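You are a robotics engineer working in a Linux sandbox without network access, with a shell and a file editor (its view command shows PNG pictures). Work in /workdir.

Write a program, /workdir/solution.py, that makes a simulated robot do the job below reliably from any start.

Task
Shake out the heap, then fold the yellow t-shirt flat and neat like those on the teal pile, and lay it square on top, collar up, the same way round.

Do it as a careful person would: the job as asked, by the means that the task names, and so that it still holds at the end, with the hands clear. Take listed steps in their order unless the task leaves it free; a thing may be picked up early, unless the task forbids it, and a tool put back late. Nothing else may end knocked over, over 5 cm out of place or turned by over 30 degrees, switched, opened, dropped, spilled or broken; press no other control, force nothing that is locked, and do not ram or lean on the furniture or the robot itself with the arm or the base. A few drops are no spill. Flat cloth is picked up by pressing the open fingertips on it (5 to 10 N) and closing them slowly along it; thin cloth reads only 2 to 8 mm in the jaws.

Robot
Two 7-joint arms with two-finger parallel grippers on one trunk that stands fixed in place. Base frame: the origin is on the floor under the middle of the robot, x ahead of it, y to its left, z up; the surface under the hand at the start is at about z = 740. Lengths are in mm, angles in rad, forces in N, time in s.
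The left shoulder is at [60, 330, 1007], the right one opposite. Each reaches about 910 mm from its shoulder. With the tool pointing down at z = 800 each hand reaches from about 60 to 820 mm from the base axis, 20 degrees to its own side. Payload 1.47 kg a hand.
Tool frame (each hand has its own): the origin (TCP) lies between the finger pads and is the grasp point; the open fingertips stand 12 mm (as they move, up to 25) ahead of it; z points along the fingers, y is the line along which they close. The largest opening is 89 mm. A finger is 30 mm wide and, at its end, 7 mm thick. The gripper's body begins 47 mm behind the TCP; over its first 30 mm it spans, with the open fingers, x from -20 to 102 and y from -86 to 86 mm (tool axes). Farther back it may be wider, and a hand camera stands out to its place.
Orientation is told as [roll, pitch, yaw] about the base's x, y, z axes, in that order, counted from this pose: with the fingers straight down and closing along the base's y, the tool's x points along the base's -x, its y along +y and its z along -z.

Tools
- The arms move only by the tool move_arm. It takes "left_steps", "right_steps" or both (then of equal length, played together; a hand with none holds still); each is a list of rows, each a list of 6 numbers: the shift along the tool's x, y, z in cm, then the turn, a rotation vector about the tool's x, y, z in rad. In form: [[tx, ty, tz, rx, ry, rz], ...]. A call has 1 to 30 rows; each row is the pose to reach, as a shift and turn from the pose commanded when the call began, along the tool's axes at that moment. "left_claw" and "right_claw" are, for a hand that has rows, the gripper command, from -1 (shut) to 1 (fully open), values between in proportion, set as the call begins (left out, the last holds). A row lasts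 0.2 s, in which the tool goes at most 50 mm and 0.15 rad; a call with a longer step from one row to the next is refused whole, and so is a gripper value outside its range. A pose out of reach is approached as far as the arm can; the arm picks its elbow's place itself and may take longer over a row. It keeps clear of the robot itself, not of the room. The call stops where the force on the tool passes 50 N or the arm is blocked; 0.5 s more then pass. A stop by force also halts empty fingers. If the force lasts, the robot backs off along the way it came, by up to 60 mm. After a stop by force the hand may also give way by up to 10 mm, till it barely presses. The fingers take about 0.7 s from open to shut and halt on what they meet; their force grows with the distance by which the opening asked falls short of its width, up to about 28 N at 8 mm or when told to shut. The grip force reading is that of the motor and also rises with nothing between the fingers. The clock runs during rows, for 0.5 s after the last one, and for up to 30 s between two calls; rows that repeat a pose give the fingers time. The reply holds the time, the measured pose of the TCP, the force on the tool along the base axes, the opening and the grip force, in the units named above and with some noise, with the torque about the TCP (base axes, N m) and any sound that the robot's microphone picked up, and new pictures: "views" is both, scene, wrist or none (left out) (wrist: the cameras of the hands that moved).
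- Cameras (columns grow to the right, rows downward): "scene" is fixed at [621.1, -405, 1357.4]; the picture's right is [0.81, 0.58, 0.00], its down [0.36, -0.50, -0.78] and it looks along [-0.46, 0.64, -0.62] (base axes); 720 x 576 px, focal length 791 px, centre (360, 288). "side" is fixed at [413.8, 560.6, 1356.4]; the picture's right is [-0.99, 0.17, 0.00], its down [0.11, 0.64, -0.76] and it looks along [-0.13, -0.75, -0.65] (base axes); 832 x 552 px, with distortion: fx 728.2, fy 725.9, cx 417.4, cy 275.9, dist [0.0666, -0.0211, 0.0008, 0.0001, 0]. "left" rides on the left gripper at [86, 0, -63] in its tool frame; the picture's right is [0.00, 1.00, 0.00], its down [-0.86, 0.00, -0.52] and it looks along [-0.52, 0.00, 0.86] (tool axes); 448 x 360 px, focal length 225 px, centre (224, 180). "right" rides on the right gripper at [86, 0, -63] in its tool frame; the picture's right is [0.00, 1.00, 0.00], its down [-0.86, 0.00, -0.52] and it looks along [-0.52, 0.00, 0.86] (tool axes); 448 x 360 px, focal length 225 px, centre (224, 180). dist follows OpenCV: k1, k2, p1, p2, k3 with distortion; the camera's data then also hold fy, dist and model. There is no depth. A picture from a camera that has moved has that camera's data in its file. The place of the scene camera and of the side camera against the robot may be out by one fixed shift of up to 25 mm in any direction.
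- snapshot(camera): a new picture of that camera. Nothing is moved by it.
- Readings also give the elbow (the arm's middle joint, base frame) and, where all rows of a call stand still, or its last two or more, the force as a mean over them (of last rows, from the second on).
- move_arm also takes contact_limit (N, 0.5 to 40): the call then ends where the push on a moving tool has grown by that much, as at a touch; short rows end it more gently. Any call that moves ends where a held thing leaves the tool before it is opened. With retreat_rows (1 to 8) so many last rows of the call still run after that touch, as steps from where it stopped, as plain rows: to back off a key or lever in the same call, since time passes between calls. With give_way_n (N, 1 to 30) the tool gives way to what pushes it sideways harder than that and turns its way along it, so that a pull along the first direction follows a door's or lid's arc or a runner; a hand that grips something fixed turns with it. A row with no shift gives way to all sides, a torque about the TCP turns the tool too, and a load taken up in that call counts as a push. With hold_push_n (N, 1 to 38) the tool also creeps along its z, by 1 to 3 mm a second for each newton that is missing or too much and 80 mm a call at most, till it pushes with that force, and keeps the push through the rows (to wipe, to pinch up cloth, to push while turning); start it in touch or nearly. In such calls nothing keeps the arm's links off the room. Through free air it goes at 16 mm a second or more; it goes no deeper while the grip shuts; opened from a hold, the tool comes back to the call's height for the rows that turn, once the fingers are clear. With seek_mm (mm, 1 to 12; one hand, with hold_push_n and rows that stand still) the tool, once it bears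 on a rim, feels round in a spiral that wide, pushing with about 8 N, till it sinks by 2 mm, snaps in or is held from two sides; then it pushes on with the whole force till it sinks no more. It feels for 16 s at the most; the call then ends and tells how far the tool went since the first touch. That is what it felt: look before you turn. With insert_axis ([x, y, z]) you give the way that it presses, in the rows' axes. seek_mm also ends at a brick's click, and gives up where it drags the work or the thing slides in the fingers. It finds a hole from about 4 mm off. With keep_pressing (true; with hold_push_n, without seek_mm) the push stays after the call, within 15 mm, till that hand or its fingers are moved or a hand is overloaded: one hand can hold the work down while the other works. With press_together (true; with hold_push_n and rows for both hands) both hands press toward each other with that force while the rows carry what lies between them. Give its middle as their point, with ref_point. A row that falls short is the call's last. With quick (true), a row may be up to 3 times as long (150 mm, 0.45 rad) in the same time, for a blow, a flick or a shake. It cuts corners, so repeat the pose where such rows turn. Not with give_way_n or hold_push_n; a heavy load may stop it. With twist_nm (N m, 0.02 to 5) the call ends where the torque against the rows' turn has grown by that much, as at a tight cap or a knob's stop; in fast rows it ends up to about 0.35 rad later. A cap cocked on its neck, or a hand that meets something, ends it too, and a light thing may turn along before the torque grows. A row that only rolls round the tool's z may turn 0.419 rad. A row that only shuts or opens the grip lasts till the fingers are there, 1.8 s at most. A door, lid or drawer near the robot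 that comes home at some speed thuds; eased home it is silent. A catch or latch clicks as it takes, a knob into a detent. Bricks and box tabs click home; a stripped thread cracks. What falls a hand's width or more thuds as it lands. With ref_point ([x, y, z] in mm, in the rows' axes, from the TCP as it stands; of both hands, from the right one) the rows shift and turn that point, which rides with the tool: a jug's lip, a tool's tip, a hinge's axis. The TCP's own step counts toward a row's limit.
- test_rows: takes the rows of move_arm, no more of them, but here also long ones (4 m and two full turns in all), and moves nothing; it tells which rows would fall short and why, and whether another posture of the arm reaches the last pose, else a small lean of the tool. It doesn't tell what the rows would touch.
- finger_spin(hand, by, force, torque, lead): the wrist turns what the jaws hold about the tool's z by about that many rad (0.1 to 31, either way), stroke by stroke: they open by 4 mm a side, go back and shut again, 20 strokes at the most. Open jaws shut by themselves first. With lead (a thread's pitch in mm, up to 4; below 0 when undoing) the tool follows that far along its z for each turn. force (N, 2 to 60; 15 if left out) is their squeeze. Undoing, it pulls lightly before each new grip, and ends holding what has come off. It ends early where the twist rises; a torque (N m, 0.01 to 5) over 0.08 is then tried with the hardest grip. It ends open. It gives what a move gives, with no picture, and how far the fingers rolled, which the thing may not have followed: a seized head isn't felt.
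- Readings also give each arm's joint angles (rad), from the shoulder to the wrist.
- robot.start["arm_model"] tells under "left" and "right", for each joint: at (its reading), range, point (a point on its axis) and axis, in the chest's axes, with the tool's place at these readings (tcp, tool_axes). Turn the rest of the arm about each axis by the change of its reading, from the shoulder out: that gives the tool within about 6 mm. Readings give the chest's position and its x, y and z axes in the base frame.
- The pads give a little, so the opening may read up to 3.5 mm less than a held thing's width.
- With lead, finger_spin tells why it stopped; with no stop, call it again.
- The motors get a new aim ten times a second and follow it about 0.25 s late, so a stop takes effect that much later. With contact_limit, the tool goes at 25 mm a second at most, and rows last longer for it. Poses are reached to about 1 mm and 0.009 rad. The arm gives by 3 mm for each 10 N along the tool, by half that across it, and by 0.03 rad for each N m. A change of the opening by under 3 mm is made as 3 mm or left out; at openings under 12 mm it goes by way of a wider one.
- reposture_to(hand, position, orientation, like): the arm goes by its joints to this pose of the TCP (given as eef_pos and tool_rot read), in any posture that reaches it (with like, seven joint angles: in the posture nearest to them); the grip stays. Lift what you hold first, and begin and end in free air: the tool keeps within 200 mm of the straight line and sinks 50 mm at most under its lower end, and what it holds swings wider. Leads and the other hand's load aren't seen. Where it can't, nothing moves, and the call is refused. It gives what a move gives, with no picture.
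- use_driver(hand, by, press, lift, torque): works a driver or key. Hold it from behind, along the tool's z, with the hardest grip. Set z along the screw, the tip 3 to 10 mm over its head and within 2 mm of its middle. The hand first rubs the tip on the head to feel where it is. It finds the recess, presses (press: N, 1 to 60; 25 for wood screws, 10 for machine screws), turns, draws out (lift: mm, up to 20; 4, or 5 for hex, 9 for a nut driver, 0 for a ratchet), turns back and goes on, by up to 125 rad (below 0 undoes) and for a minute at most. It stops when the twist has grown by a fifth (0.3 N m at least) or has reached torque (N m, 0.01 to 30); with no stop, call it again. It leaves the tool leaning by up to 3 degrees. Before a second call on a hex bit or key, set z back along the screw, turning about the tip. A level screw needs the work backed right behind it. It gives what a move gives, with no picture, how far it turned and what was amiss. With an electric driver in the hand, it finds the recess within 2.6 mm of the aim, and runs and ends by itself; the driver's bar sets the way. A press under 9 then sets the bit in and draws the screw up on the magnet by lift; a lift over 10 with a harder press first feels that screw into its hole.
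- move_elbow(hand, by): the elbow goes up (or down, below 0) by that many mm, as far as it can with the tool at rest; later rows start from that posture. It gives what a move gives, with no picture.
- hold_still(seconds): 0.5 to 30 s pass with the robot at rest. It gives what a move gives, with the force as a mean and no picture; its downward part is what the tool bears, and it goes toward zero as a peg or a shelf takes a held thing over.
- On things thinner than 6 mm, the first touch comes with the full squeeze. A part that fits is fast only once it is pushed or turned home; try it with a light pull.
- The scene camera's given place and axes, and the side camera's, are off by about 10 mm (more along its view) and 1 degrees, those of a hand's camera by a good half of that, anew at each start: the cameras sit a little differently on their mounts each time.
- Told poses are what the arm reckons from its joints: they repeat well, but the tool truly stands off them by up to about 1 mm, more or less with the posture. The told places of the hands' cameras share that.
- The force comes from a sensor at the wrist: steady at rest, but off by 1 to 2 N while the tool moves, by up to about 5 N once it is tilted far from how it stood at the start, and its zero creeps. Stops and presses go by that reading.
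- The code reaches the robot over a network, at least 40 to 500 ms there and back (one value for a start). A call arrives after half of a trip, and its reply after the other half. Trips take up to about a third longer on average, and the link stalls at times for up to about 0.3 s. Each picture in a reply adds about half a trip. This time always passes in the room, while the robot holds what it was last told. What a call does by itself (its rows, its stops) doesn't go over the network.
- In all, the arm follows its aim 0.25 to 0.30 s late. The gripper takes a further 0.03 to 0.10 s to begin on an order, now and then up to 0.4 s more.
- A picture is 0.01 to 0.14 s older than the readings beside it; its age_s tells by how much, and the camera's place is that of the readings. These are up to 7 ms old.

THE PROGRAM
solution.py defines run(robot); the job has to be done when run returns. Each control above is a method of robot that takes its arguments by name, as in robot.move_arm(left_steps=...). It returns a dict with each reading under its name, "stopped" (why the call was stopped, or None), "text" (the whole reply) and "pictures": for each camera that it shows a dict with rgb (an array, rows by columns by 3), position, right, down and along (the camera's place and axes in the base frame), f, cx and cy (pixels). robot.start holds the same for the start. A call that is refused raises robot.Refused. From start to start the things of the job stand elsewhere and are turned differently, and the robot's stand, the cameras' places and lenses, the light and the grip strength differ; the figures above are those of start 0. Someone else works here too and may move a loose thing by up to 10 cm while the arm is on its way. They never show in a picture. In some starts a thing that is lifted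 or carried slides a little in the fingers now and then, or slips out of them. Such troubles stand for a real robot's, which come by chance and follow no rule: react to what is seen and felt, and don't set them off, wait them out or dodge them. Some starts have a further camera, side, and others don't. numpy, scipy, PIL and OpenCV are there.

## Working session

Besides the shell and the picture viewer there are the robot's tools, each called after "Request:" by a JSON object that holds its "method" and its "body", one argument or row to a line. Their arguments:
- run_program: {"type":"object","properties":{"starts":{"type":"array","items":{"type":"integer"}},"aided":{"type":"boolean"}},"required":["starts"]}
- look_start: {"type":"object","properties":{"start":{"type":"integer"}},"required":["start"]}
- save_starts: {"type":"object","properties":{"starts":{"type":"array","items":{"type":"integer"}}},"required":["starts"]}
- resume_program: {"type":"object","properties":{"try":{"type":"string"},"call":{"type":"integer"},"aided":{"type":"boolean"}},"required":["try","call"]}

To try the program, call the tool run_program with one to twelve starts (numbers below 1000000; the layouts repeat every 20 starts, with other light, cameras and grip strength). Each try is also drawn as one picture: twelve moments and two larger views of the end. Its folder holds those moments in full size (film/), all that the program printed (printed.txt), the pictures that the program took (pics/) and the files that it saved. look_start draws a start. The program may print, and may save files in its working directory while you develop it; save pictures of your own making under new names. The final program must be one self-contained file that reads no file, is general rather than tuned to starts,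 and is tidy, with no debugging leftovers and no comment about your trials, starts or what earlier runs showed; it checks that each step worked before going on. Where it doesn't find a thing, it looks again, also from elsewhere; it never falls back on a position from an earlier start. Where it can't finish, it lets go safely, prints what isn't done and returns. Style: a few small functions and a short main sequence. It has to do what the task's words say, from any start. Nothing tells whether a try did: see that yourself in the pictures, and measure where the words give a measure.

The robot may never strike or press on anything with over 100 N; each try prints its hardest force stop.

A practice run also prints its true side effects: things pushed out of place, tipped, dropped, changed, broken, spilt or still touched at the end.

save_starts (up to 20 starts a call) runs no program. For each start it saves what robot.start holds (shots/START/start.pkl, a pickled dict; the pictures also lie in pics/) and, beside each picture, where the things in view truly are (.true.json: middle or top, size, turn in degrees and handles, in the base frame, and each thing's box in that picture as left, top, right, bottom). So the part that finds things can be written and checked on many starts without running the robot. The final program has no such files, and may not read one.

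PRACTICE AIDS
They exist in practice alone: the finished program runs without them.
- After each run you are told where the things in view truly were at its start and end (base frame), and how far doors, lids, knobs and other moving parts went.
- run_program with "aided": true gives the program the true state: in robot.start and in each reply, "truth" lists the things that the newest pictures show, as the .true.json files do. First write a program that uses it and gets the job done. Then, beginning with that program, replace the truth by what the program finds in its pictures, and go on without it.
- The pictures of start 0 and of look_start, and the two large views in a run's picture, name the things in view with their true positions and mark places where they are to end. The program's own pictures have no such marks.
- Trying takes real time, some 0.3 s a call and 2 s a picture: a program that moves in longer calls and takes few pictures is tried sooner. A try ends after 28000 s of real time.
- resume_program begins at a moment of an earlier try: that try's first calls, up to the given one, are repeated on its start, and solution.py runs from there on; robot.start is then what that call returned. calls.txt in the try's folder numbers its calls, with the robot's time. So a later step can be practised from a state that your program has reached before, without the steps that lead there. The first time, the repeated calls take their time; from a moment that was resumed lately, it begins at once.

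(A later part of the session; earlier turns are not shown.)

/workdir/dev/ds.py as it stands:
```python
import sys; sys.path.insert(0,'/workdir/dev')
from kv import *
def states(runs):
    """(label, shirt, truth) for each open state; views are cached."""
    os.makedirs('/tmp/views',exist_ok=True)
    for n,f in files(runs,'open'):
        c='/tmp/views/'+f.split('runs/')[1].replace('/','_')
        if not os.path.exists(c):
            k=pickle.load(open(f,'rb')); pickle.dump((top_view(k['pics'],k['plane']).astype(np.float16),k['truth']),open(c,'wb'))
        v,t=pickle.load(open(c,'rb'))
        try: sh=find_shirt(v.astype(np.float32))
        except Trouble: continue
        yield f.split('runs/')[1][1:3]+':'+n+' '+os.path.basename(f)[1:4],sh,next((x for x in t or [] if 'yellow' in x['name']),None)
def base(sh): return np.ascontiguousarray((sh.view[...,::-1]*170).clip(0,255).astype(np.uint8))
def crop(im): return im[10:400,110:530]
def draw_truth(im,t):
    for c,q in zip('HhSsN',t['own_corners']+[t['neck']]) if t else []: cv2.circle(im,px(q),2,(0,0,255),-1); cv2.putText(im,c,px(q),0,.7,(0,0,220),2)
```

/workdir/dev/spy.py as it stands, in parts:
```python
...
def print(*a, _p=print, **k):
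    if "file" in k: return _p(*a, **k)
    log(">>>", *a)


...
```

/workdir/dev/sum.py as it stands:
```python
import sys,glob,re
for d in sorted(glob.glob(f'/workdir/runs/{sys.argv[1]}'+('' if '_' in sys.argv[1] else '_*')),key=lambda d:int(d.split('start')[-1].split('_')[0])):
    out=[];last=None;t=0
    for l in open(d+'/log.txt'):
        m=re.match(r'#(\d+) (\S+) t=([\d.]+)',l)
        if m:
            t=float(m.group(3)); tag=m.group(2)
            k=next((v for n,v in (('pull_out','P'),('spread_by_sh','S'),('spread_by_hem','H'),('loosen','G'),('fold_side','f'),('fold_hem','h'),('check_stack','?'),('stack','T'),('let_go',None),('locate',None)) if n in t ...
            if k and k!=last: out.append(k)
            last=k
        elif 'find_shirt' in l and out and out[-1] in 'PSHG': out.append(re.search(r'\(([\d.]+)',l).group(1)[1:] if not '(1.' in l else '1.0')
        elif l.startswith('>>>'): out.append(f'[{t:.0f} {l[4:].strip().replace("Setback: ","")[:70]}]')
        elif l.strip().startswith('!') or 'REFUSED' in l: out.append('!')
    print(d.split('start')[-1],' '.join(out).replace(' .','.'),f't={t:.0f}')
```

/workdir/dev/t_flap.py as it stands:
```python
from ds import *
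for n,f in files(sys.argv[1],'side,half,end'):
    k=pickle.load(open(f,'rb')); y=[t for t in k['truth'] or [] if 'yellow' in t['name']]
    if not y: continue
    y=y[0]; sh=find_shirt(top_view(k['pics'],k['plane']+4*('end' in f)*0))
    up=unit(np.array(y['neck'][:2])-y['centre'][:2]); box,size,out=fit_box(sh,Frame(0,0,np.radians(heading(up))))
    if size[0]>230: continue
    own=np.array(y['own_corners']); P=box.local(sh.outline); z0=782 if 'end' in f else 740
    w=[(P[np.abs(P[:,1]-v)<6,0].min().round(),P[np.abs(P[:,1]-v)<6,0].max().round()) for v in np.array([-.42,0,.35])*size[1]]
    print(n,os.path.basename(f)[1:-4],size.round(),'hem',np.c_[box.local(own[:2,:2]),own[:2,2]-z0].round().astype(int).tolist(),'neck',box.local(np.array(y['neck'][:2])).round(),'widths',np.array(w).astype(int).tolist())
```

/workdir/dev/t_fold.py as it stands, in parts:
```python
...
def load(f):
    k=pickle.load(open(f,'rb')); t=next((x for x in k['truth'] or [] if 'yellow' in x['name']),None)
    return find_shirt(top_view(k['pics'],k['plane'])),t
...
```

```bash
cd /workdir; touch /tmp/nowatch; python3 dev/sum.py 018; cd dev; python3 t_flap.py 018;  python3 t_chk.py 018; cd ..; grep -B1 "      !" runs/018_*/log.txt | grep -v '^--' | cut -c6-250 | paste - - | sed 's/wall=[0-9]* //; s/out of reach, approached as far as the arm can//; s/[0-9_a-z]*.log.txt:  *!/ /' | cut -c1-300
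```

```text
80 P.33 G.52 H.54 G.9 H 1.0 S 1.0 f h T ? [366 The shirt lies folded on the pile.] t=366
81 P.29 G.47 G.81 H.94 S 1.0 f h T ? [321 the folded shirt sticks out] P.31 G.59 H.84 S 1.0 H 1.0 S 1.0 H 1.0 S 1.0 t=617
82 P.3 G.5 G.83 H.97 S 1.0 f h T ! ? [302 the folded shirt differs in size] P.26 G.57 H.77 S.95 S ! H.96 S.95 S 1.0 f h T ? [708 The shirt lies folded on the pile.] t=708
84 P.35 G.5 G.88 H.89 S.88 H.88 S 1.0 f h T ? [362 The shirt lies folded on the pile.] t=362
85 P.38 G [45 the cloth is not in the fingers] P.34 G.73 S.92 H.97 S 1.0 f h T ? [373 the folded shirt differs in size] P.3 G.54 G.6 H.87 S.98 S 1.0 S 1.0 H t=607
88 P.29 G.51 H.55 S.91 S 1.0 f h T ? [286 The shirt lies folded on the pile.] t=286
90 P.33 G.49 G.89 H 1.0 S 1.0 H 1.0 S 1.0 S 1.0 H 1.0 S 1.0 f h T ? [480 the folded shirt differs in size] P.28 G.48 G.99 S ! t=628
92 P.33 G.53 G.9 H 1.0 S 1.0 H 1.0 S 1.0 H 1.0 S 1.0 f h T ? [464 the folded shirt differs in size] P.29 G.5 G ! [557 the cloth is not in the fingers] G.98 t=622
93 P.37 G.43 G.91 H.86 S 1.0 S 1.0 f h T ? [326 The shirt lies folded on the pile.] t=326
95 P.31 G.5 G 1.0 S.98 f h T ? [250 The shirt lies folded on the pile.] t=250
98 P.3 G.51 G.76 S.95 S 1.0 f h T ! ! ! ! ? [325 The shirt lies folded on the pile.] t=325
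99 P.3 G.52 G.84 H 1.0 S 1.0 f h T ? [293 the folded shirt is off the pile's edges] P.3 G.53 H.87 S 1.0 f h T ? [560 the folded shirt sticks out] P.3 G t=600
80 106_side [173. 420.] hem [[-25, -203, 15], [16, -208, 16]] neck [  6. 210.] widths [[-84, 82], [-87, 87], [-88, 89]]
80 117_half [178. 209.] hem [[0, 102, 5], [26, 109, 15]] neck [  5. 101.] widths [[-87, 88], [-90, 89], [-94, 93]]
80 135_end [181. 217.] hem [[59, 99, 6], [-75, 78, 13]] neck [ -9. 108.] widths [[-79, 85], [-91, 91], [-94, 96]]
81 093_side [169. 425.] hem [[-23, -209, 16], [12, -203, 11]] neck [  3. 211.] widths [[-89, 87], [-81, 85], [-85, 84]]
81 104_half [171. 212.] hem [[-28, 109, 6], [20, 104, 2]] neck [ 3. 94.] widths [[-83, 86], [-88, 86], [-88, 87]]
81 122_end [181. 211.] hem [[79, 101, 12], [-43, 88, 17]] neck [-10. 104.] widths [[-83, 83], [-91, 93], [-99, 106]]
82 093_side [170. 421.] hem [[-8, -204, 15], [18, -201, 16]] neck [  5. 213.] widths [[-78, 83], [-86, 85], [-87, 87]]
82 104_half [172. 209.] hem [[3, 102, 5], [47, 93, 8]] neck [  5. 107.] widths [[-86, 85], [-87, 87], [-89, 88]]
82 122_end [190. 220.] hem [[66, 86, 2], [-66, 76, 9]] neck [ -9. 112.] widths [[-86, 78], [-96, 96], [-101, 102]]
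82 248_side [227. 419.] hem [[-106, -200, 2], [36, -183, 22]] neck [ 39. 212.] widths [[-110, 108], [-115, 114], [-154, 115]]
82 257_side [162. 424.] hem [[-17, -199, 15], [10, -186, 21]] neck [  9. 212.] widths [[-77, 81], [-82, 81], [-83, 84]]
82 268_half [168. 211.] hem [[-2, 95, 4], [42, 62, 16]] neck [  6. 106.] widths [[-83, 83], [-86, 87], [-85, 85]]
82 286_end [180. 220.] hem [[89, 83, 4], [-46, 67, 10]] neck [-15. 112.] widths [[-84, 78], [-92, 91], [-92, 101]]
84 121_side [175. 419.] hem [[-28, -204, 10], [17, -197, 15]] neck [ -3. 209.] widths [[-81, 82], [-88, 89], [-96, 92]]
84 132_half [183. 214.] hem [[-25, 89, 9], [32, 82, 11]] neck [ -1. 107.] widths [[-88, 91], [-93, 92], [-96, 92]]
84 149_end [186. 218.] hem [[72, 78, 8], [-49, 71, 5]] neck [  1. 107.] widths [[-84, 89], [-95, 93], [-97, 96]]
85 115_side [165. 422.] hem [[-27, -198, 12], [14, -201, 18]] neck [ -2. 205.] widths [[-80, 79], [-83, 84], [-85, 83]]
85 126_half [170. 207.] hem [[-17, 91, 4], [24, 95, 5]] neck [-1. 94.] widths [[-84, 84], [-87, 87], [-89, 87]]
85 144_end [184. 218.] hem [[60, 88, 6], [-86, 74, 9]] neck [  2. 107.] widths [[-77, 87], [-94, 93], [-97, 100]]
88 091_side [161. 424.] hem [[-20, -204, 18], [34, -206, 13]] neck [  5. 210.] widths [[-78, 80], [-83, 81], [-80, 81]]
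88 102_half [165. 209.] hem [[-5, 90, 3], [47, 99, 15]] neck [  5. 102.] widths [[-83, 81], [-83, 83], [-85, 83]]
88 119_end [184. 226.] hem [[52, 79, 4], [-73, 84, 4]] neck [  1. 115.] widths [[-68, 92], [-91, 92], [-95, 93]]
90 163_side [166. 424.] hem [[-25, -210, 13], [8, -202, 12]] neck [ -2. 211.] widths [[-82, 83], [-84, 84], [-83, 83]]
90 174_half [176. 210.] hem [[-13, 105, 5], [14, 94, 7]] neck [ -7. 104.] widths [[-85, 88], [-90, 88], [-90, 89]]
90 192_end [196. 220.] hem [[101, 82, -8], [-57, 86, 5]] neck [ -6. 114.] widths [[-90, 78], [-99, 97], [-103, 102]]
92 149_side [164. 421.] hem [[-15, -204, 11], [9, -201, 16]] neck [ -1. 212.] widths [[-80, 81], [-82, 83], [-84, 84]]
92 160_half [168. 210.] hem [[-8, 101, 4], [12, 89, 6]] neck [ -2. 106.] widths [[-83, 83], [-83, 84], [-88, 87]]
92 178_end [194. 222.] hem [[117, 72, -16], [-45, 68, 13]] neck [-16. 111.] widths [[-97, 68], [-99, 97], [-100, 109]]
93 106_side [164. 420.] hem [[-17, -203, 15], [19, -203, 14]] neck [ 13. 210.] widths [[-79, 84], [-84, 81], [-82, 85]]
93 117_half [170. 206.] hem [[-17, 103, 5], [22, 86, 6]] neck [ 10. 102.] widths [[-84, 85], [-86, 84], [-88, 87]]
93 134_end [176. 219.] hem [[59, 82, 6], [-42, 82, 10]] neck [ -7. 108.] widths [[-82, 77], [-89, 88], [-92, 98]]
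95 079_side [181. 419.] hem [[-39, -160, 27], [21, -199, 10]] neck [ -7. 203.] widths [[-78, 83], [-94, 93], [-91, 91]]
95 090_half [184. 203.] hem [[-31, 89, 4], [38, 101, 15]] neck [-4. 95.] widths [[-94, 91], [-94, 93], [-90, 92]]
95 108_end [186. 219.] hem [[66, 79, 9], [-90, 65, 5]] neck [ 11. 111.] widths [[-86, 89], [-94, 94], [-97, 96]]
98 093_side [174. 421.] hem [[-11, -198, 17], [28, -194, 20]] neck [ 11. 209.] widths [[-85, 86], [-88, 89], [-88, 87]]
98 104_half [178. 206.] hem [[-22, 97, 6], [46, 94, 14]] neck [ 10. 103.] widths [[-88, 88], [-91, 90], [-89, 89]]
98 122_end [186. 215.] hem [[62, 75, 6], [-81, 78, 6]] neck [-15. 110.] widths [[-79, 89], [-93, 92], [-99, 98]]
99 093_side [166. 423.] hem [[-15, -213, 18], [17, -202, 18]] neck [  0. 211.] widths [[-80, 83], [-85, 83], [-82, 84]]
99 104_half [170. 211.] hem [[-2, 103, 4], [27, 92, 8]] neck [ -0. 105.] widths [[-86, 85], [-86, 85], [-87, 85]]
99 121_end [184. 225.] hem [[87, 83, -20], [-49, 68, 8]] neck [ -1. 114.] widths [[-91, 76], [-93, 96], [-94, 104]]
99 200_side [165. 422.] hem [[-14, -209, 28], [15, -199, 17]] neck [ -1. 210.] widths [[-73, 80], [-85, 82], [-86, 86]]
99 211_half [170. 209.] hem [[9, 105, 5], [35, 90, 5]] neck [ -1. 101.] widths [[-85, 82], [-86, 86], [-87, 87]]
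99 228_end [171. 222.] hem [[50, 96, 8], [-35, 76, 9]] neck [  3. 109.] widths [[-83, 78], [-85, 88], [-88, 99]]
80 135 lo [ -92. -116.] hi [ 99. 116.] box [181. 217.] | edge 0.27 teal 0.00 size 0.32 out 0.37 ang 0.30 col 0.40 smooth 0.32 | true [[-81, -107], [-92, 104], [94, 96], [77, -111]] neck [ -5. 104.] top 35
81 122 lo [ -95. -117.] hi [111. 107.] box [181. 211.] | edge 0.75 teal 0.00 size 0.97* out 1.02* ang 0.34 col 0.45 smooth 0.13 | true [[-82, -108], [-93, 93], [113, 78], [77, -115]] neck [-5. 97.] top 32
82 122 lo [ -99. -110.] hi [109. 123.] box [190. 220.] | edge 0.68 teal 0.00 size 1.11* out 0.77 ang 0.22 col 0.25 smooth 0.25 | true [[-82, -108], [-105, 96], [100, 97], [81, -106]] neck [ -8. 113.] top 31
82 286 lo [ -90. -111.] hi [104. 122.] box [180. 220.] | edge 0.50 teal 0.00 size 0.47 out 0.76 ang 0.06 col 0.60 smooth 0.35 | true [[-81, -107], [-93, 105], [96, 101], [77, -107]] neck [-12. 114.] top 34
84 149 lo [ -94. -105.] hi [105. 129.] box [186. 218.] | edge 0.63 teal 0.00 size 0.68 out 0.45 ang 0.55 col 0.25 smooth 0.12 | true [[85, -108], [-89, -101], [-77, 118], [106, 101]] neck [ 12. 113.] top 31
85 144 lo [ -99. -117.] hi [107. 113.] box [184. 218.] | edge 0.58 teal 0.00 size 0.98* out 0.83 ang 0.65 col 0.00 smooth 0.20 | true [[-82, -105], [-78, 107], [91, 100], [81, -114]] neck [ 12. 103.] top 33
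88 119 lo [-108. -117.] hi [ 90. 121.] box [184. 226.] | edge 0.66 teal 0.00 size 0.67 out 0.51 ang 0.16 col 0.15 smooth 0.24 | true [[82, -106], [-78, -103], [-106, 103], [83, 107]] neck [ -6. 115.] top 32
90 192 lo [ -98. -110.] hi [110. 121.] box [196. 220.] | edge 0.72 teal 0.00 size 1.07* out 0.43 ang 0.13 col 0.40 smooth 0.43 | true [[-78, -107], [-100, 102], [105, 97], [84, -102]] neck [ -1. 116.] top 33
92 178 lo [ -98. -115.] hi [110. 125.] box [194. 222.] | edge 0.74 teal 0.00 size 1.13* out 0.82 ang 0.85 col 0.80 smooth 0.42 | true [[-74, -112], [-97, 97], [111, 94], [82, -95]] neck [-19. 112.] top 35
93 134 lo [ -94. -109.] hi [ 97. 121.] box [176. 219.] | edge 0.32 teal 0.00 size 0.30 out 0.66 ang 0.23 col 0.40 smooth 0.29 | true [[79, -103], [-73, -106], [-97, 99], [97, 98]] neck [ -9. 111.] top 34
95 108 lo [ -89. -118.] hi [104. 115.] box [186. 219.] | edge 0.50 teal 0.00 size 0.43 out 0.26 ang 0.20 col 0.30 smooth 0.40 | true [[-81, -107], [-80, 107], [88, 106], [88, -110]] neck [ 21. 105.] top 33
98 122 lo [-100. -106.] hi [ 97. 117.] box [186. 215.] | edge 0.31 teal 0.00 size 0.57 out 0.39 ang 0.16 col 0.55 smooth 0.48 | true [[-83, -95], [-104, 108], [84, 106], [72, -107]] neck [-15. 114.] top 35
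99 121 lo [ -81. -110.] hi [119. 127.] box [184. 225.] | edge 1.09* teal 0.00 size 0.72 out 0.87* ang 0.14 col 0.25 smooth 0.28 | true [[75, -109], [-81, -103], [-75, 119], [117, 89]] neck [ 14. 118.] top 34
99 228 lo [ -81. -118.] hi [107. 119.] box [171. 222.] | edge 0.59 teal 0.01 size 0.49 out 0.93* ang 0.00 col 0.30 smooth 0.56 | true [[75, -113], [-72, -114], [-77, 103], [99, 94]] neck [ 10. 106.] top 35
018_start82/log.txt-#118 stack/release t=291.2 l:[274 645 880] w43.5 F[0 0 0] r:[238 495 883] w44.5 F[ 0  0 -1] 	 left hand : row 6 (row 6: the arm would meet the other arm; short by 10.0 mm and 0.0 rad)
018_start82/log.txt-#189 shake_out/spread_by_shoulders/spread t=466.6 l:[ 318 -141 1172] w4.1 F[2 0 0] r:[ 580 -154 1170] w2.7 F[-1  0 -1] 	 left hand : row 5 (row 5: the arm would meet the other arm; short by 14.0 mm and 0.0 rad)
018_start90/log.txt-#246 shake_out/spread_by_shoulders/spread t=617.0 l:[ 315 -148 1169] w4.1 F[1 0 0] r:[ 582 -156 1170] w4.1 F[-2  0  0] 	 left hand : row 5 (row 5: the arm would meet the other arm; short by 6.0 mm and 0.0 rad)
018_start92/log.txt-#215 shake_out/loosen/spread t=554.2 l:[ 451  247 1199] w0.0 F[0 0 0] r:[ 451 -197 1198] w3.7 F[0 0 0] 	 stopped in row 11 (left hand): the held thing left the tool; the commanded pose is now the measured one
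018_start98/log.txt-#116 stack t=308.2 l:[352 645 822] w4.0 F[ 1 -1  2] r:[335 481 811] w4.8 F[-1  0  1] 	 the right forearm leant on something, up to 30 N 
 stopped in row 8 (right hand): the arm was blocked; the commanded pose is now the measured one	018_start98/log.txt-#117 stack/release t=310.7 l:[352 645 821] w44.0 F[0 0 0] r:[335 481 811] w43.6 F[-1  0  0] 
 the right forearm leant on something, up to 5 N	018_start98/log.txt-#118 stack/release t=312.9 l:[312 649 892] w44.0 F[0 0 0] r:[296 484 879] w43.6 F[-1  0 -1] 
 the right forearm leant on something, up to 13 N	
```

View /workdir/view/a.jpg

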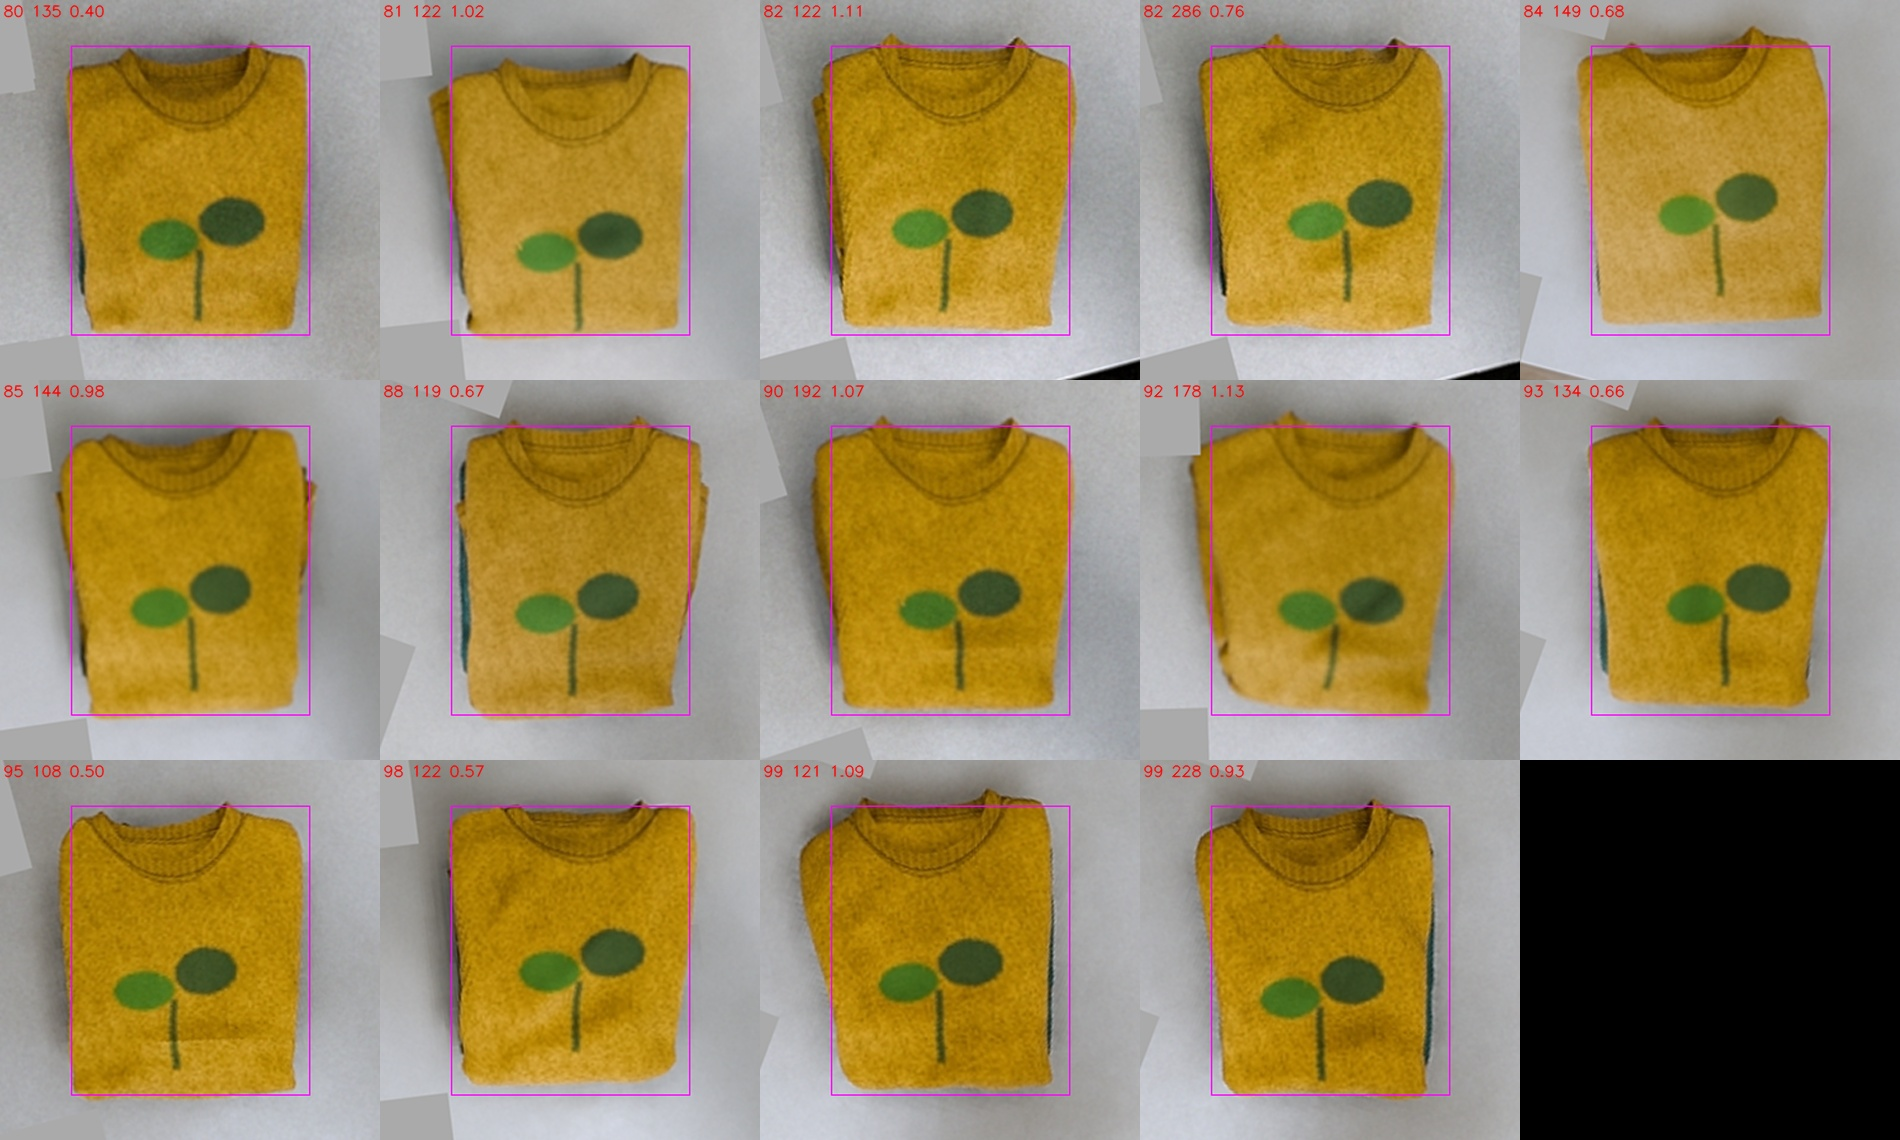

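```bash
cd /workdir; grep -A22 "^#11[3-8] " runs/018_start98/full.txt | grep -v "torque\|grasp\|chest" | cut -c1-220; grep -c "leant" runs/01[4-8]_*/full.txt | grep -v ":0"; python3 - <<'EOF'
import pickle
s=pickle.load(open('/workdir/shots/7/start.pkl','rb')); print(s['arm_model']['right'])
EOF
```

```text
#113 stack
time_s: 296.1
left_eef_pos: [340.9, 101.8, 1038.0]
left_tool_rot: [-0.004, 0.007, -1.555]
left_wrist_force: [0.2, -0.1, -0.8]
left_grip_width: 4.0
left_joint angles: [0.063, -0.459, 0.508, 2.215, 0.218, 1.347, 2.061]
left_elbow: [-30.0, 310.1, 1290.2]
right_eef_pos: [342.6, -56.0, 1030.1]
right_tool_rot: [-0.007, 0.775, -1.567]
right_wrist_force: [-0.6, -0.1, -0.8]
right_grip_width: 4.8
right_joint angles: [0.384, -0.559, 0.056, 2.564, 0.915, 0.988, -1.613]
right_elbow: [-44.1, -369.1, 1283.1]
left joints allow a turn about the tool's z of: [5.411, -2.094]
right joints allow a turn about the tool's z of: [4.887, -2.967]
#114 stack
time_s: 301.9
left_eef_pos: [468.0, 601.7, 1038.3]
left_tool_rot: [0.216, 0.174, -1.644]
left_wrist_force: [0.2, -0.6, -0.6]
left_grip_width: 4.0
left_joint angles: [-0.243, -0.182, -0.321, 2.107, -0.08, 0.93, 0.951]
left_elbow: [52.1, 345.1, 1303.9]
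right_eef_pos: [451.5, 444.7, 1026.7]
right_tool_rot: [0.515, 1.037, -1.358]
right_wrist_force: [-0.4, -0.3, -0.7]
right_grip_width: 4.8
right_joint angles: [1.098, 0.951, 0.059, 1.005, 0.469, 0.087, -0.827]
right_elbow: [180.2, -89.0, 1134.0]
left joints allow a turn about the tool's z of: [4.712, -2.094]
right joints allow a turn about the tool's z of: [4.189, -3.142]
#115 stack
time_s: 305.3
left_eef_pos: [408.7, 607.5, 913.9]
left_tool_rot: [0.218, 0.174, -1.644]
left_wrist_force: [0.3, -0.1, -0.2]
left_grip_width: 4.0
left_joint angles: [-0.024, -0.222, -0.656, 2.485, -0.204, 0.562, 0.948]
left_elbow: [36.0, 360.9, 1301.9]
right_eef_pos: [393.3, 450.1, 902.6]
right_tool_rot: [0.515, 1.037, -1.36]
right_wrist_force: [-0.3, 0.2, -0.4]
right_grip_width: 4.4
right_joint angles: [1.091, 1.075, 0.255, 1.162, 0.503, -0.232, -0.97]
right_elbow: [177.8, -74.0, 1102.0]
left joints allow a turn about the tool's z of: [4.538, -2.269]
right joints allow a turn about the tool's z of: [4.887, -4.014]
#116 stack
time_s: 308.2
left_eef_pos: [352.1, 645.4, 822.1]
left_tool_rot: [0.013, 0.0, -1.662]
left_wrist_force: [1.0, -1.2, 1.5]
left_grip_width: 4.0
left_joint angles: [-0.068, 0.141, -0.756, 2.382, 0.178, 0.656, 0.52]
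left_elbow: [136.8, 371.0, 1292.0]
right_eef_pos: [335.0, 480.6, 811.2]
right_tool_rot: [0.796, 1.235, -1.079]
right_wrist_force: [-0.7, 0.0, 0.6]
right_grip_width: 4.8
right_joint angles: [1.094, 1.56, 0.581, 0.805, 0.028, -0.524, -0.864]
right_elbow: [168.9, -56.1, 966.0]
left joints allow a turn about the tool's z of: [3.665, -3.142]
right joints allow a turn about the tool's z of: [6.283, -5.934]
the right forearm leant on something, up to 30 N
--
#117 release
time_s: 310.7
left_eef_pos: [352.4, 645.2, 821.2]
left_tool_rot: [0.013, 0.0, -1.663]
left_wrist_force: [-0.1, -0.1, -0.2]
left_mean force: [0.18, -0.02, -0.05]
left_grip_width: 44.0
left_joint angles: [-0.068, 0.145, -0.754, 2.382, 0.182, 0.653, 0.518]
left_elbow: [138.1, 370.9, 1291.1]
right_eef_pos: [334.7, 481.4, 810.8]
right_tool_rot: [0.796, 1.235, -1.079]
right_wrist_force: [-1.0, -0.3, -0.5]
right_mean force: [-0.91, -0.34, -0.25]
right_grip_width: 43.6
right_joint angles: [1.098, 1.564, 0.579, 0.798, 0.031, -0.522, -0.864]
right_elbow: [168.0, -56.1, 965.1]
left joints allow a turn about the tool's z of: [3.665, -3.142]
right joints allow a turn about the tool's z of: [6.283, -5.934]
the right forearm leant on something, up to 5 N
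--
#118 release
time_s: 312.9
left_eef_pos: [312.1, 648.8, 891.9]
left_tool_rot: [0.014, 0.0, -1.663]
left_wrist_force: [0.1, 0.0, -0.5]
left_grip_width: 44.0
left_joint angles: [-0.11, -0.159, -0.784, 2.396, -0.134, 0.855, 0.679]
left_elbow: [46.2, 366.0, 1301.9]
right_eef_pos: [295.8, 484.5, 878.6]
right_tool_rot: [0.78, 1.236, -1.093]
right_wrist_force: [-0.7, 0.2, -0.8]
right_grip_width: 43.6
right_joint angles: [1.129, 1.307, 0.517, 1.066, 0.258, -0.588, -0.937]
right_elbow: [163.0, -52.2, 1039.0]
left joints allow a turn about the tool's z of: [4.363, -2.443]
right joints allow a turn about the tool's z of: [0.349, -5.934]
the right forearm leant on something, up to 13 N
runs/018_start98/full.txt:3
{'at': [0.49096, -0.0391, 0.07051, 1.8497, 0.00297, 1.33099, -2.58117], 'range': [[-3.05433, 3.05433], [-2.02458, 2.05949], [-3.05433, 3.05433], [-0.05236, 3.15905], [-3.05433, 3.05433], [-1.65806, 3.10669], [-3.05433, 3.05433]], 'point': [[60.0, -330.0, 0.0], [60.0, -330.0, 0.0], [49.9, -335.4, 292.8], [94.3, -307.5, 294.8], [391.5, -120.6, 288.7], [391.5, -120.6, 288.7], [455.9, -80.1, 191.7]], 'axis': [[0.0, 0.0, 1.0], [-0.4714, 0.8819, 0.0], [-0.0345, -0.0185, 0.9992], [-0.5324, 0.8465, -0.0028], [0.8226, 0.5166, -0.2376], [-0.5318, 0.8469, 0.0], [-0.0001, 0.0, -1.0]], 'slides': [False, False, False, False, False, False, False], 'tcp': [455.8, -80.2, 41.9], 'tool_axes': [[-1.0, -0.0004, 0.0001], [-0.0004, 1.0, 0.0], [-0.0001, 0.0, -1.0]]}
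```

View /workdir/runs/018_start98/film.png

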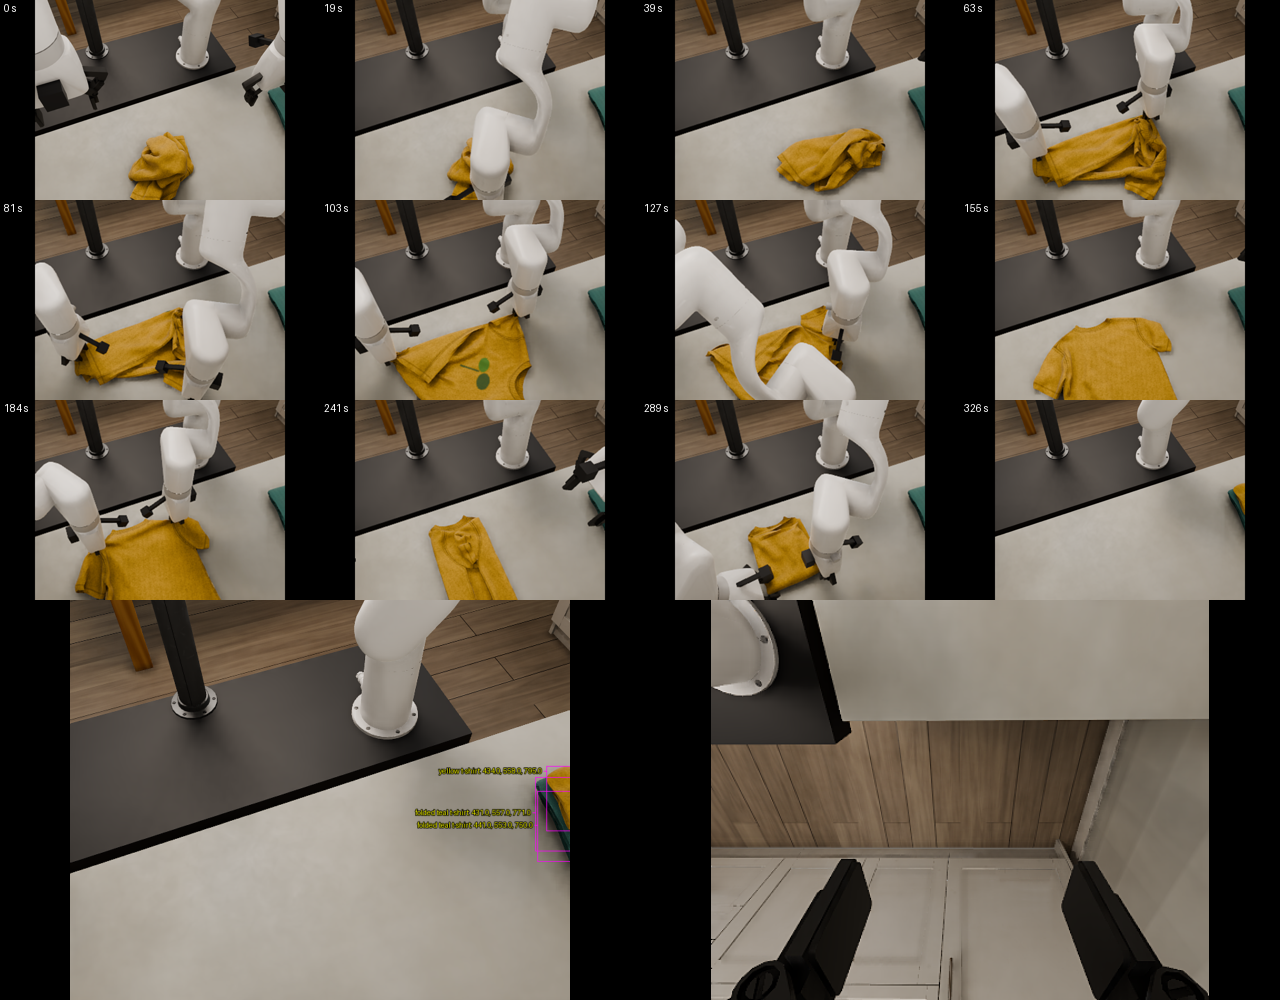

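```bash
cd /workdir/dev; cat > t_arm.py <<'EOF'
import pickle,re,glob,sys,numpy as np
from scipy.spatial.transform import Rotation as Rot
M=pickle.load(open('/workdir/shots/7/start.pkl','rb'))['arm_model']['right']
def fk(q,M=M):
    P=np.array(M['point']+[M['tcp']],float); A=np.array(M['axis'],float)
    for i in range(7):
        R=Rot.from_rotvec(A[i]*(q[i]-M['at'][i])); P[i+1:]=P[i]+R.apply(P[i+1:]-P[i]); A[i+1:]=R.apply(A[i+1:]) if i<6 else A[i+1:]
    return P+[0,0,1007.3],A
if __name__=='__main__':
  for d in sorted(sum([glob.glob(f'/workdir/runs/{r}_*') for r in sys.argv[1].split(',')],[])):
    blocks=re.split(r'^#(?=\d+ )',open(d+'/full.txt').read(),flags=re.M)
    for a,b in zip(blocks,blocks[1:]):
        if a.split('\n')[0].endswith(' stack') and b.split('\n')[0].endswith(' release'):
            q=eval(re.search(r'right_joint angles: (.*)',a).group(1)); P,A=fk(q)
            print(d[-11:],np.round(q,2),'elbow',P[3].round(),'wrist',P[4].round(),'j7',P[6].round(),'tcp',P[7].round(),'lean %.0f'%np.degrees(np.arccos(-A[6][2])),'span %.0f'%np.linalg.norm(P[4]-P[0]),'dist %.0f'%np.linalg.norm(P[7]-P[0]),'LEANT'*('leant' in a))
  P,A=fk(M['at']); print(np.linalg.norm(P[3]-P[0]),np.linalg.norm(P[4]-P[3]),(P[7]-P[4])@A[6],np.linalg.norm(np.cross(P[7]-P[4],A[6])))
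EOF
python3 t_arm.py 015,016,017,018
```

```text
015_start28 [ 0.82  1.12  0.44  1.07  0.46  0.55 -1.33] elbow [ 238. -106. 1092.] wrist [369. 198. 977.] j7 [413. 300. 922.] tcp [379. 400. 816.] lean 45 span 613 dist 819 
015_start29 [ 0.82  1.14  0.45  1.04  0.46  0.55 -1.43] elbow [ 239. -105. 1086.] wrist [371. 200. 976.] j7 [415. 303. 922.] tcp [380. 405. 819.] lean 46 span 616 dist 824 
015_start30 [ 1.29  1.   -0.04  1.36  0.13 -0.01 -0.09] elbow [ 137.  -66. 1122.] wrist [229. 215. 933.] j7 [275. 329. 919.] tcp [309. 430. 814.] lean 45 span 576 dist 822 
015_start31 [ 0.89  0.96  0.42  1.42  0.58  0.14 -1.15] elbow [ 213. -109. 1136.] wrist [285. 188. 965.] j7 [351. 282. 919.] tcp [346. 389. 813.] lean 45 span 567 dist 798 
015_start32 [ 1.09  1.06  0.24  1.22  0.48  0.15 -0.85] elbow [ 178.  -76. 1107.] wrist [258. 229. 952.] j7 [320. 331. 920.] tcp [325. 438. 815.] lean 46 span 596 dist 834 
015_start38 [ 1.2   1.22  0.16  1.02  0.39 -0.02 -0.65] elbow [ 158.  -54. 1059.] wrist [233. 255. 910.] j7 [297. 361. 903.] tcp [322. 478. 813.] lean 53 span 618 dist 871 
016_start41 [ 1.23  1.15  0.05  1.03  0.55  0.21 -0.72] elbow [ 153.  -57. 1080.] wrist [248. 255. 949.] j7 [310. 358. 922.] tcp [322. 464. 817.] lean 46 span 617 dist 858 
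016_start42 [ 1.4   1.17 -0.14  1.02  0.36  0.17 -0.24] elbow [ 116.  -45. 1074.] wrist [204. 267. 939.] j7 [253. 379. 924.] tcp [281. 482. 819.] lean 46 span 618 dist 862 
016_start44 [ 0.86  1.13  0.54  1.14  0.23  0.37 -1.05] elbow [ 224.  -96. 1090.] wrist [306. 221. 963.] j7 [345. 330. 922.] tcp [318. 433. 816.] lean 45 span 605 dist 828 
016_start46 [ 0.64  1.1   0.65  1.26  0.21  0.43 -1.22] elbow [ 266. -138. 1103.] wrist [372. 169. 970.] j7 [414. 274. 920.] tcp [382. 376. 815.] lean 45 span 590 dist 799 
016_start48 [ 0.73  1.2   0.61  1.03  0.19  0.52 -1.21] elbow [ 254. -115. 1074.] wrist [381. 195. 968.] j7 [422. 302. 921.] tcp [392. 404. 817.] lean 46 span 617 dist 828 
016_start49 [ 0.7   1.2   0.65  1.04  0.15  0.53 -1.28] elbow [ 260. -120. 1074.] wrist [386. 191. 969.] j7 [425. 298. 922.] tcp [391. 400. 818.] lean 46 span 616 dist 824 
016_start51 [ 0.85  0.97  0.44  1.4   0.52  0.16 -1.13] elbow [ 221. -114. 1134.] wrist [301. 184. 966.] j7 [365. 279. 921.] tcp [360. 386. 816.] lean 45 span 569 dist 799 
016_start53 [ 0.67  1.06  0.59  1.27  0.35  0.47 -1.34] elbow [ 260. -136. 1112.] wrist [373. 168. 976.] j7 [416. 269. 921.] tcp [381. 370. 816.] lean 45 span 589 dist 793 
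017_start63 [ 1.18  1.15  0.14  1.02  0.54  0.27 -0.86] elbow [ 162.  -60. 1079.] wrist [253. 255. 953.] j7 [310. 359. 920.] tcp [309. 465. 814.] lean 45 span 618 dist 856 
017_start66 [ 0.81  1.01  0.39  1.25  0.63  0.49 -1.45] elbow [ 234. -118. 1123.] wrist [360. 179. 984.] j7 [409. 274. 923.] tcp [378. 375. 817.] lean 45 span 591 dist 797 
017_start67 [ 1.    1.1   0.33  1.11  0.5   0.33 -1.09] elbow [ 198.  -81. 1094.] wrist [293. 230. 963.] j7 [346. 333. 920.] tcp [330. 438. 814.] lean 45 span 608 dist 837 
017_start69 [ 0.86  1.13  0.36  1.03  0.57  0.59 -1.48] elbow [ 233. -102. 1088.] wrist [376. 199. 978.] j7 [420. 299. 920.] tcp [385. 400. 816.] lean 46 span 617 dist 822 
017_start71 [ 0.88  0.98  0.4   1.38  0.54  0.17 -1.12] elbow [ 215. -108. 1131.] wrist [295. 190. 965.] j7 [360. 286. 921.] tcp [355. 392. 815.] lean 45 span 573 dist 803 
017_start74 [ 1.3   1.2   0.03  1.02  0.45  0.02 -0.53] elbow [ 138.  -48. 1063.] wrist [217. 261. 917.] j7 [279. 367. 909.] tcp [306. 482. 816.] lean 51 span 618 dist 869 
017_start76 [ 1.07  1.14  0.25  1.04  0.47  0.3  -0.93] elbow [ 187.  -72. 1083.] wrist [286. 240. 957.] j7 [343. 344. 921.] tcp [338. 450. 815.] lean 45 span 616 dist 850 
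017_start77 [ 1.32  1.23 -0.02  1.01  0.43 -0.02 -0.4 ] elbow [ 134.  -46. 1056.] wrist [219. 259. 904.] j7 [281. 366. 902.] tcp [315. 481. 812.] lean 53 span 619 dist 872 
018_start80 [ 1.14  1.05  0.17  1.24  0.39  0.1  -0.63] elbow [ 169.  -72. 1109.] wrist [251. 228. 946.] j7 [311. 332. 922.] tcp [326. 438. 816.] lean 45 span 593 dist 835 
018_start81 [ 1.22  1.17  0.08  1.01  0.57  0.18 -0.79] elbow [ 156.  -56. 1074.] wrist [248. 256. 943.] j7 [313. 359. 919.] tcp [325. 468. 817.] lean 47 span 619 dist 862 
018_start82 [ 1.36  1.19 -0.06  1.02  0.33  0.11 -0.29] elbow [ 124.  -46. 1068.] wrist [205. 266. 928.] j7 [254. 378. 917.] tcp [279. 486. 816.] lean 48 span 618 dist 867 
018_start82 [ 1.35  1.19 -0.04  1.03  0.33  0.05 -0.31] elbow [ 125.  -46. 1066.] wrist [202. 264. 919.] j7 [253. 376. 912.] tcp [280. 487. 815.] lean 50 span 617 dist 868 
018_start84 [ 0.94  1.11  0.4   1.09  0.48  0.44 -1.23] elbow [ 211.  -88. 1094.] wrist [310. 226. 972.] j7 [354. 329. 922.] tcp [324. 432. 817.] lean 45 span 610 dist 829 
018_start85 [ 1.23  1.09  0.12  1.16  0.36  0.12 -0.56] elbow [ 148.  -60. 1096.] wrist [219. 248. 944.] j7 [271. 358. 923.] tcp [283. 465. 818.] lean 46 span 603 dist 847 
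018_start88 [ 0.87  1.14  0.36  1.02  0.57  0.55 -1.43] elbow [ 230.  -98. 1086.] wrist [367. 205. 975.] j7 [415. 305. 920.] tcp [384. 409. 817.] lean 46 span 618 dist 829 
018_start90 [ 1.22  0.99  0.04  1.36  0.16 -0.   -0.22] elbow [ 151.  -72. 1123.] wrist [241. 212. 937.] j7 [291. 324. 922.] tcp [322. 426. 817.] lean 46 span 576 dist 823 
018_start92 [ 1.07  1.1   0.25  1.12  0.48  0.24 -0.91] elbow [ 186.  -75. 1094.] wrist [279. 234. 956.] j7 [338. 337. 920.] tcp [338. 443. 815.] lean 45 span 608 dist 843 
018_start93 [ 0.75  1.07  0.46  1.18  0.5   0.57 -1.43] elbow [ 248. -122. 1107.] wrist [382. 177. 981.] j7 [423. 276. 920.] tcp [384. 374. 815.] lean 45 span 601 dist 799 
018_start95 [ 1.3   1.17 -0.04  1.03  0.36  0.17 -0.37] elbow [ 139.  -51. 1074.] wrist [235. 258. 938.] j7 [290. 367. 920.] tcp [315. 471. 815.] lean 45 span 617 dist 862 
018_start98 [ 1.09  1.56  0.58  0.8   0.03 -0.52 -0.86] elbow [169. -56. 967.] wrist [210. 255. 808.] j7 [287. 343. 846.] tcp [335. 481. 812.] lean 77 span 636 dist 878 LEANT
018_start99 [ 0.76  1.05  0.43  1.18  0.56  0.58 -1.48] elbow [ 246. -122. 1111.] wrist [383. 175. 983.] j7 [426. 273. 921.] tcp [387. 372. 816.] lean 46 span 600 dist 798 
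018_start99 [ 0.79  1.05  0.39  1.16  0.59  0.61 -1.48] elbow [ 243. -119. 1110.] wrist [385. 177. 985.] j7 [428. 274. 922.] tcp [387. 373. 817.] lean 45 span 603 dist 798 
297.6403534469074 351.1362413650861 246.79356999999996 75.95936067018997
```

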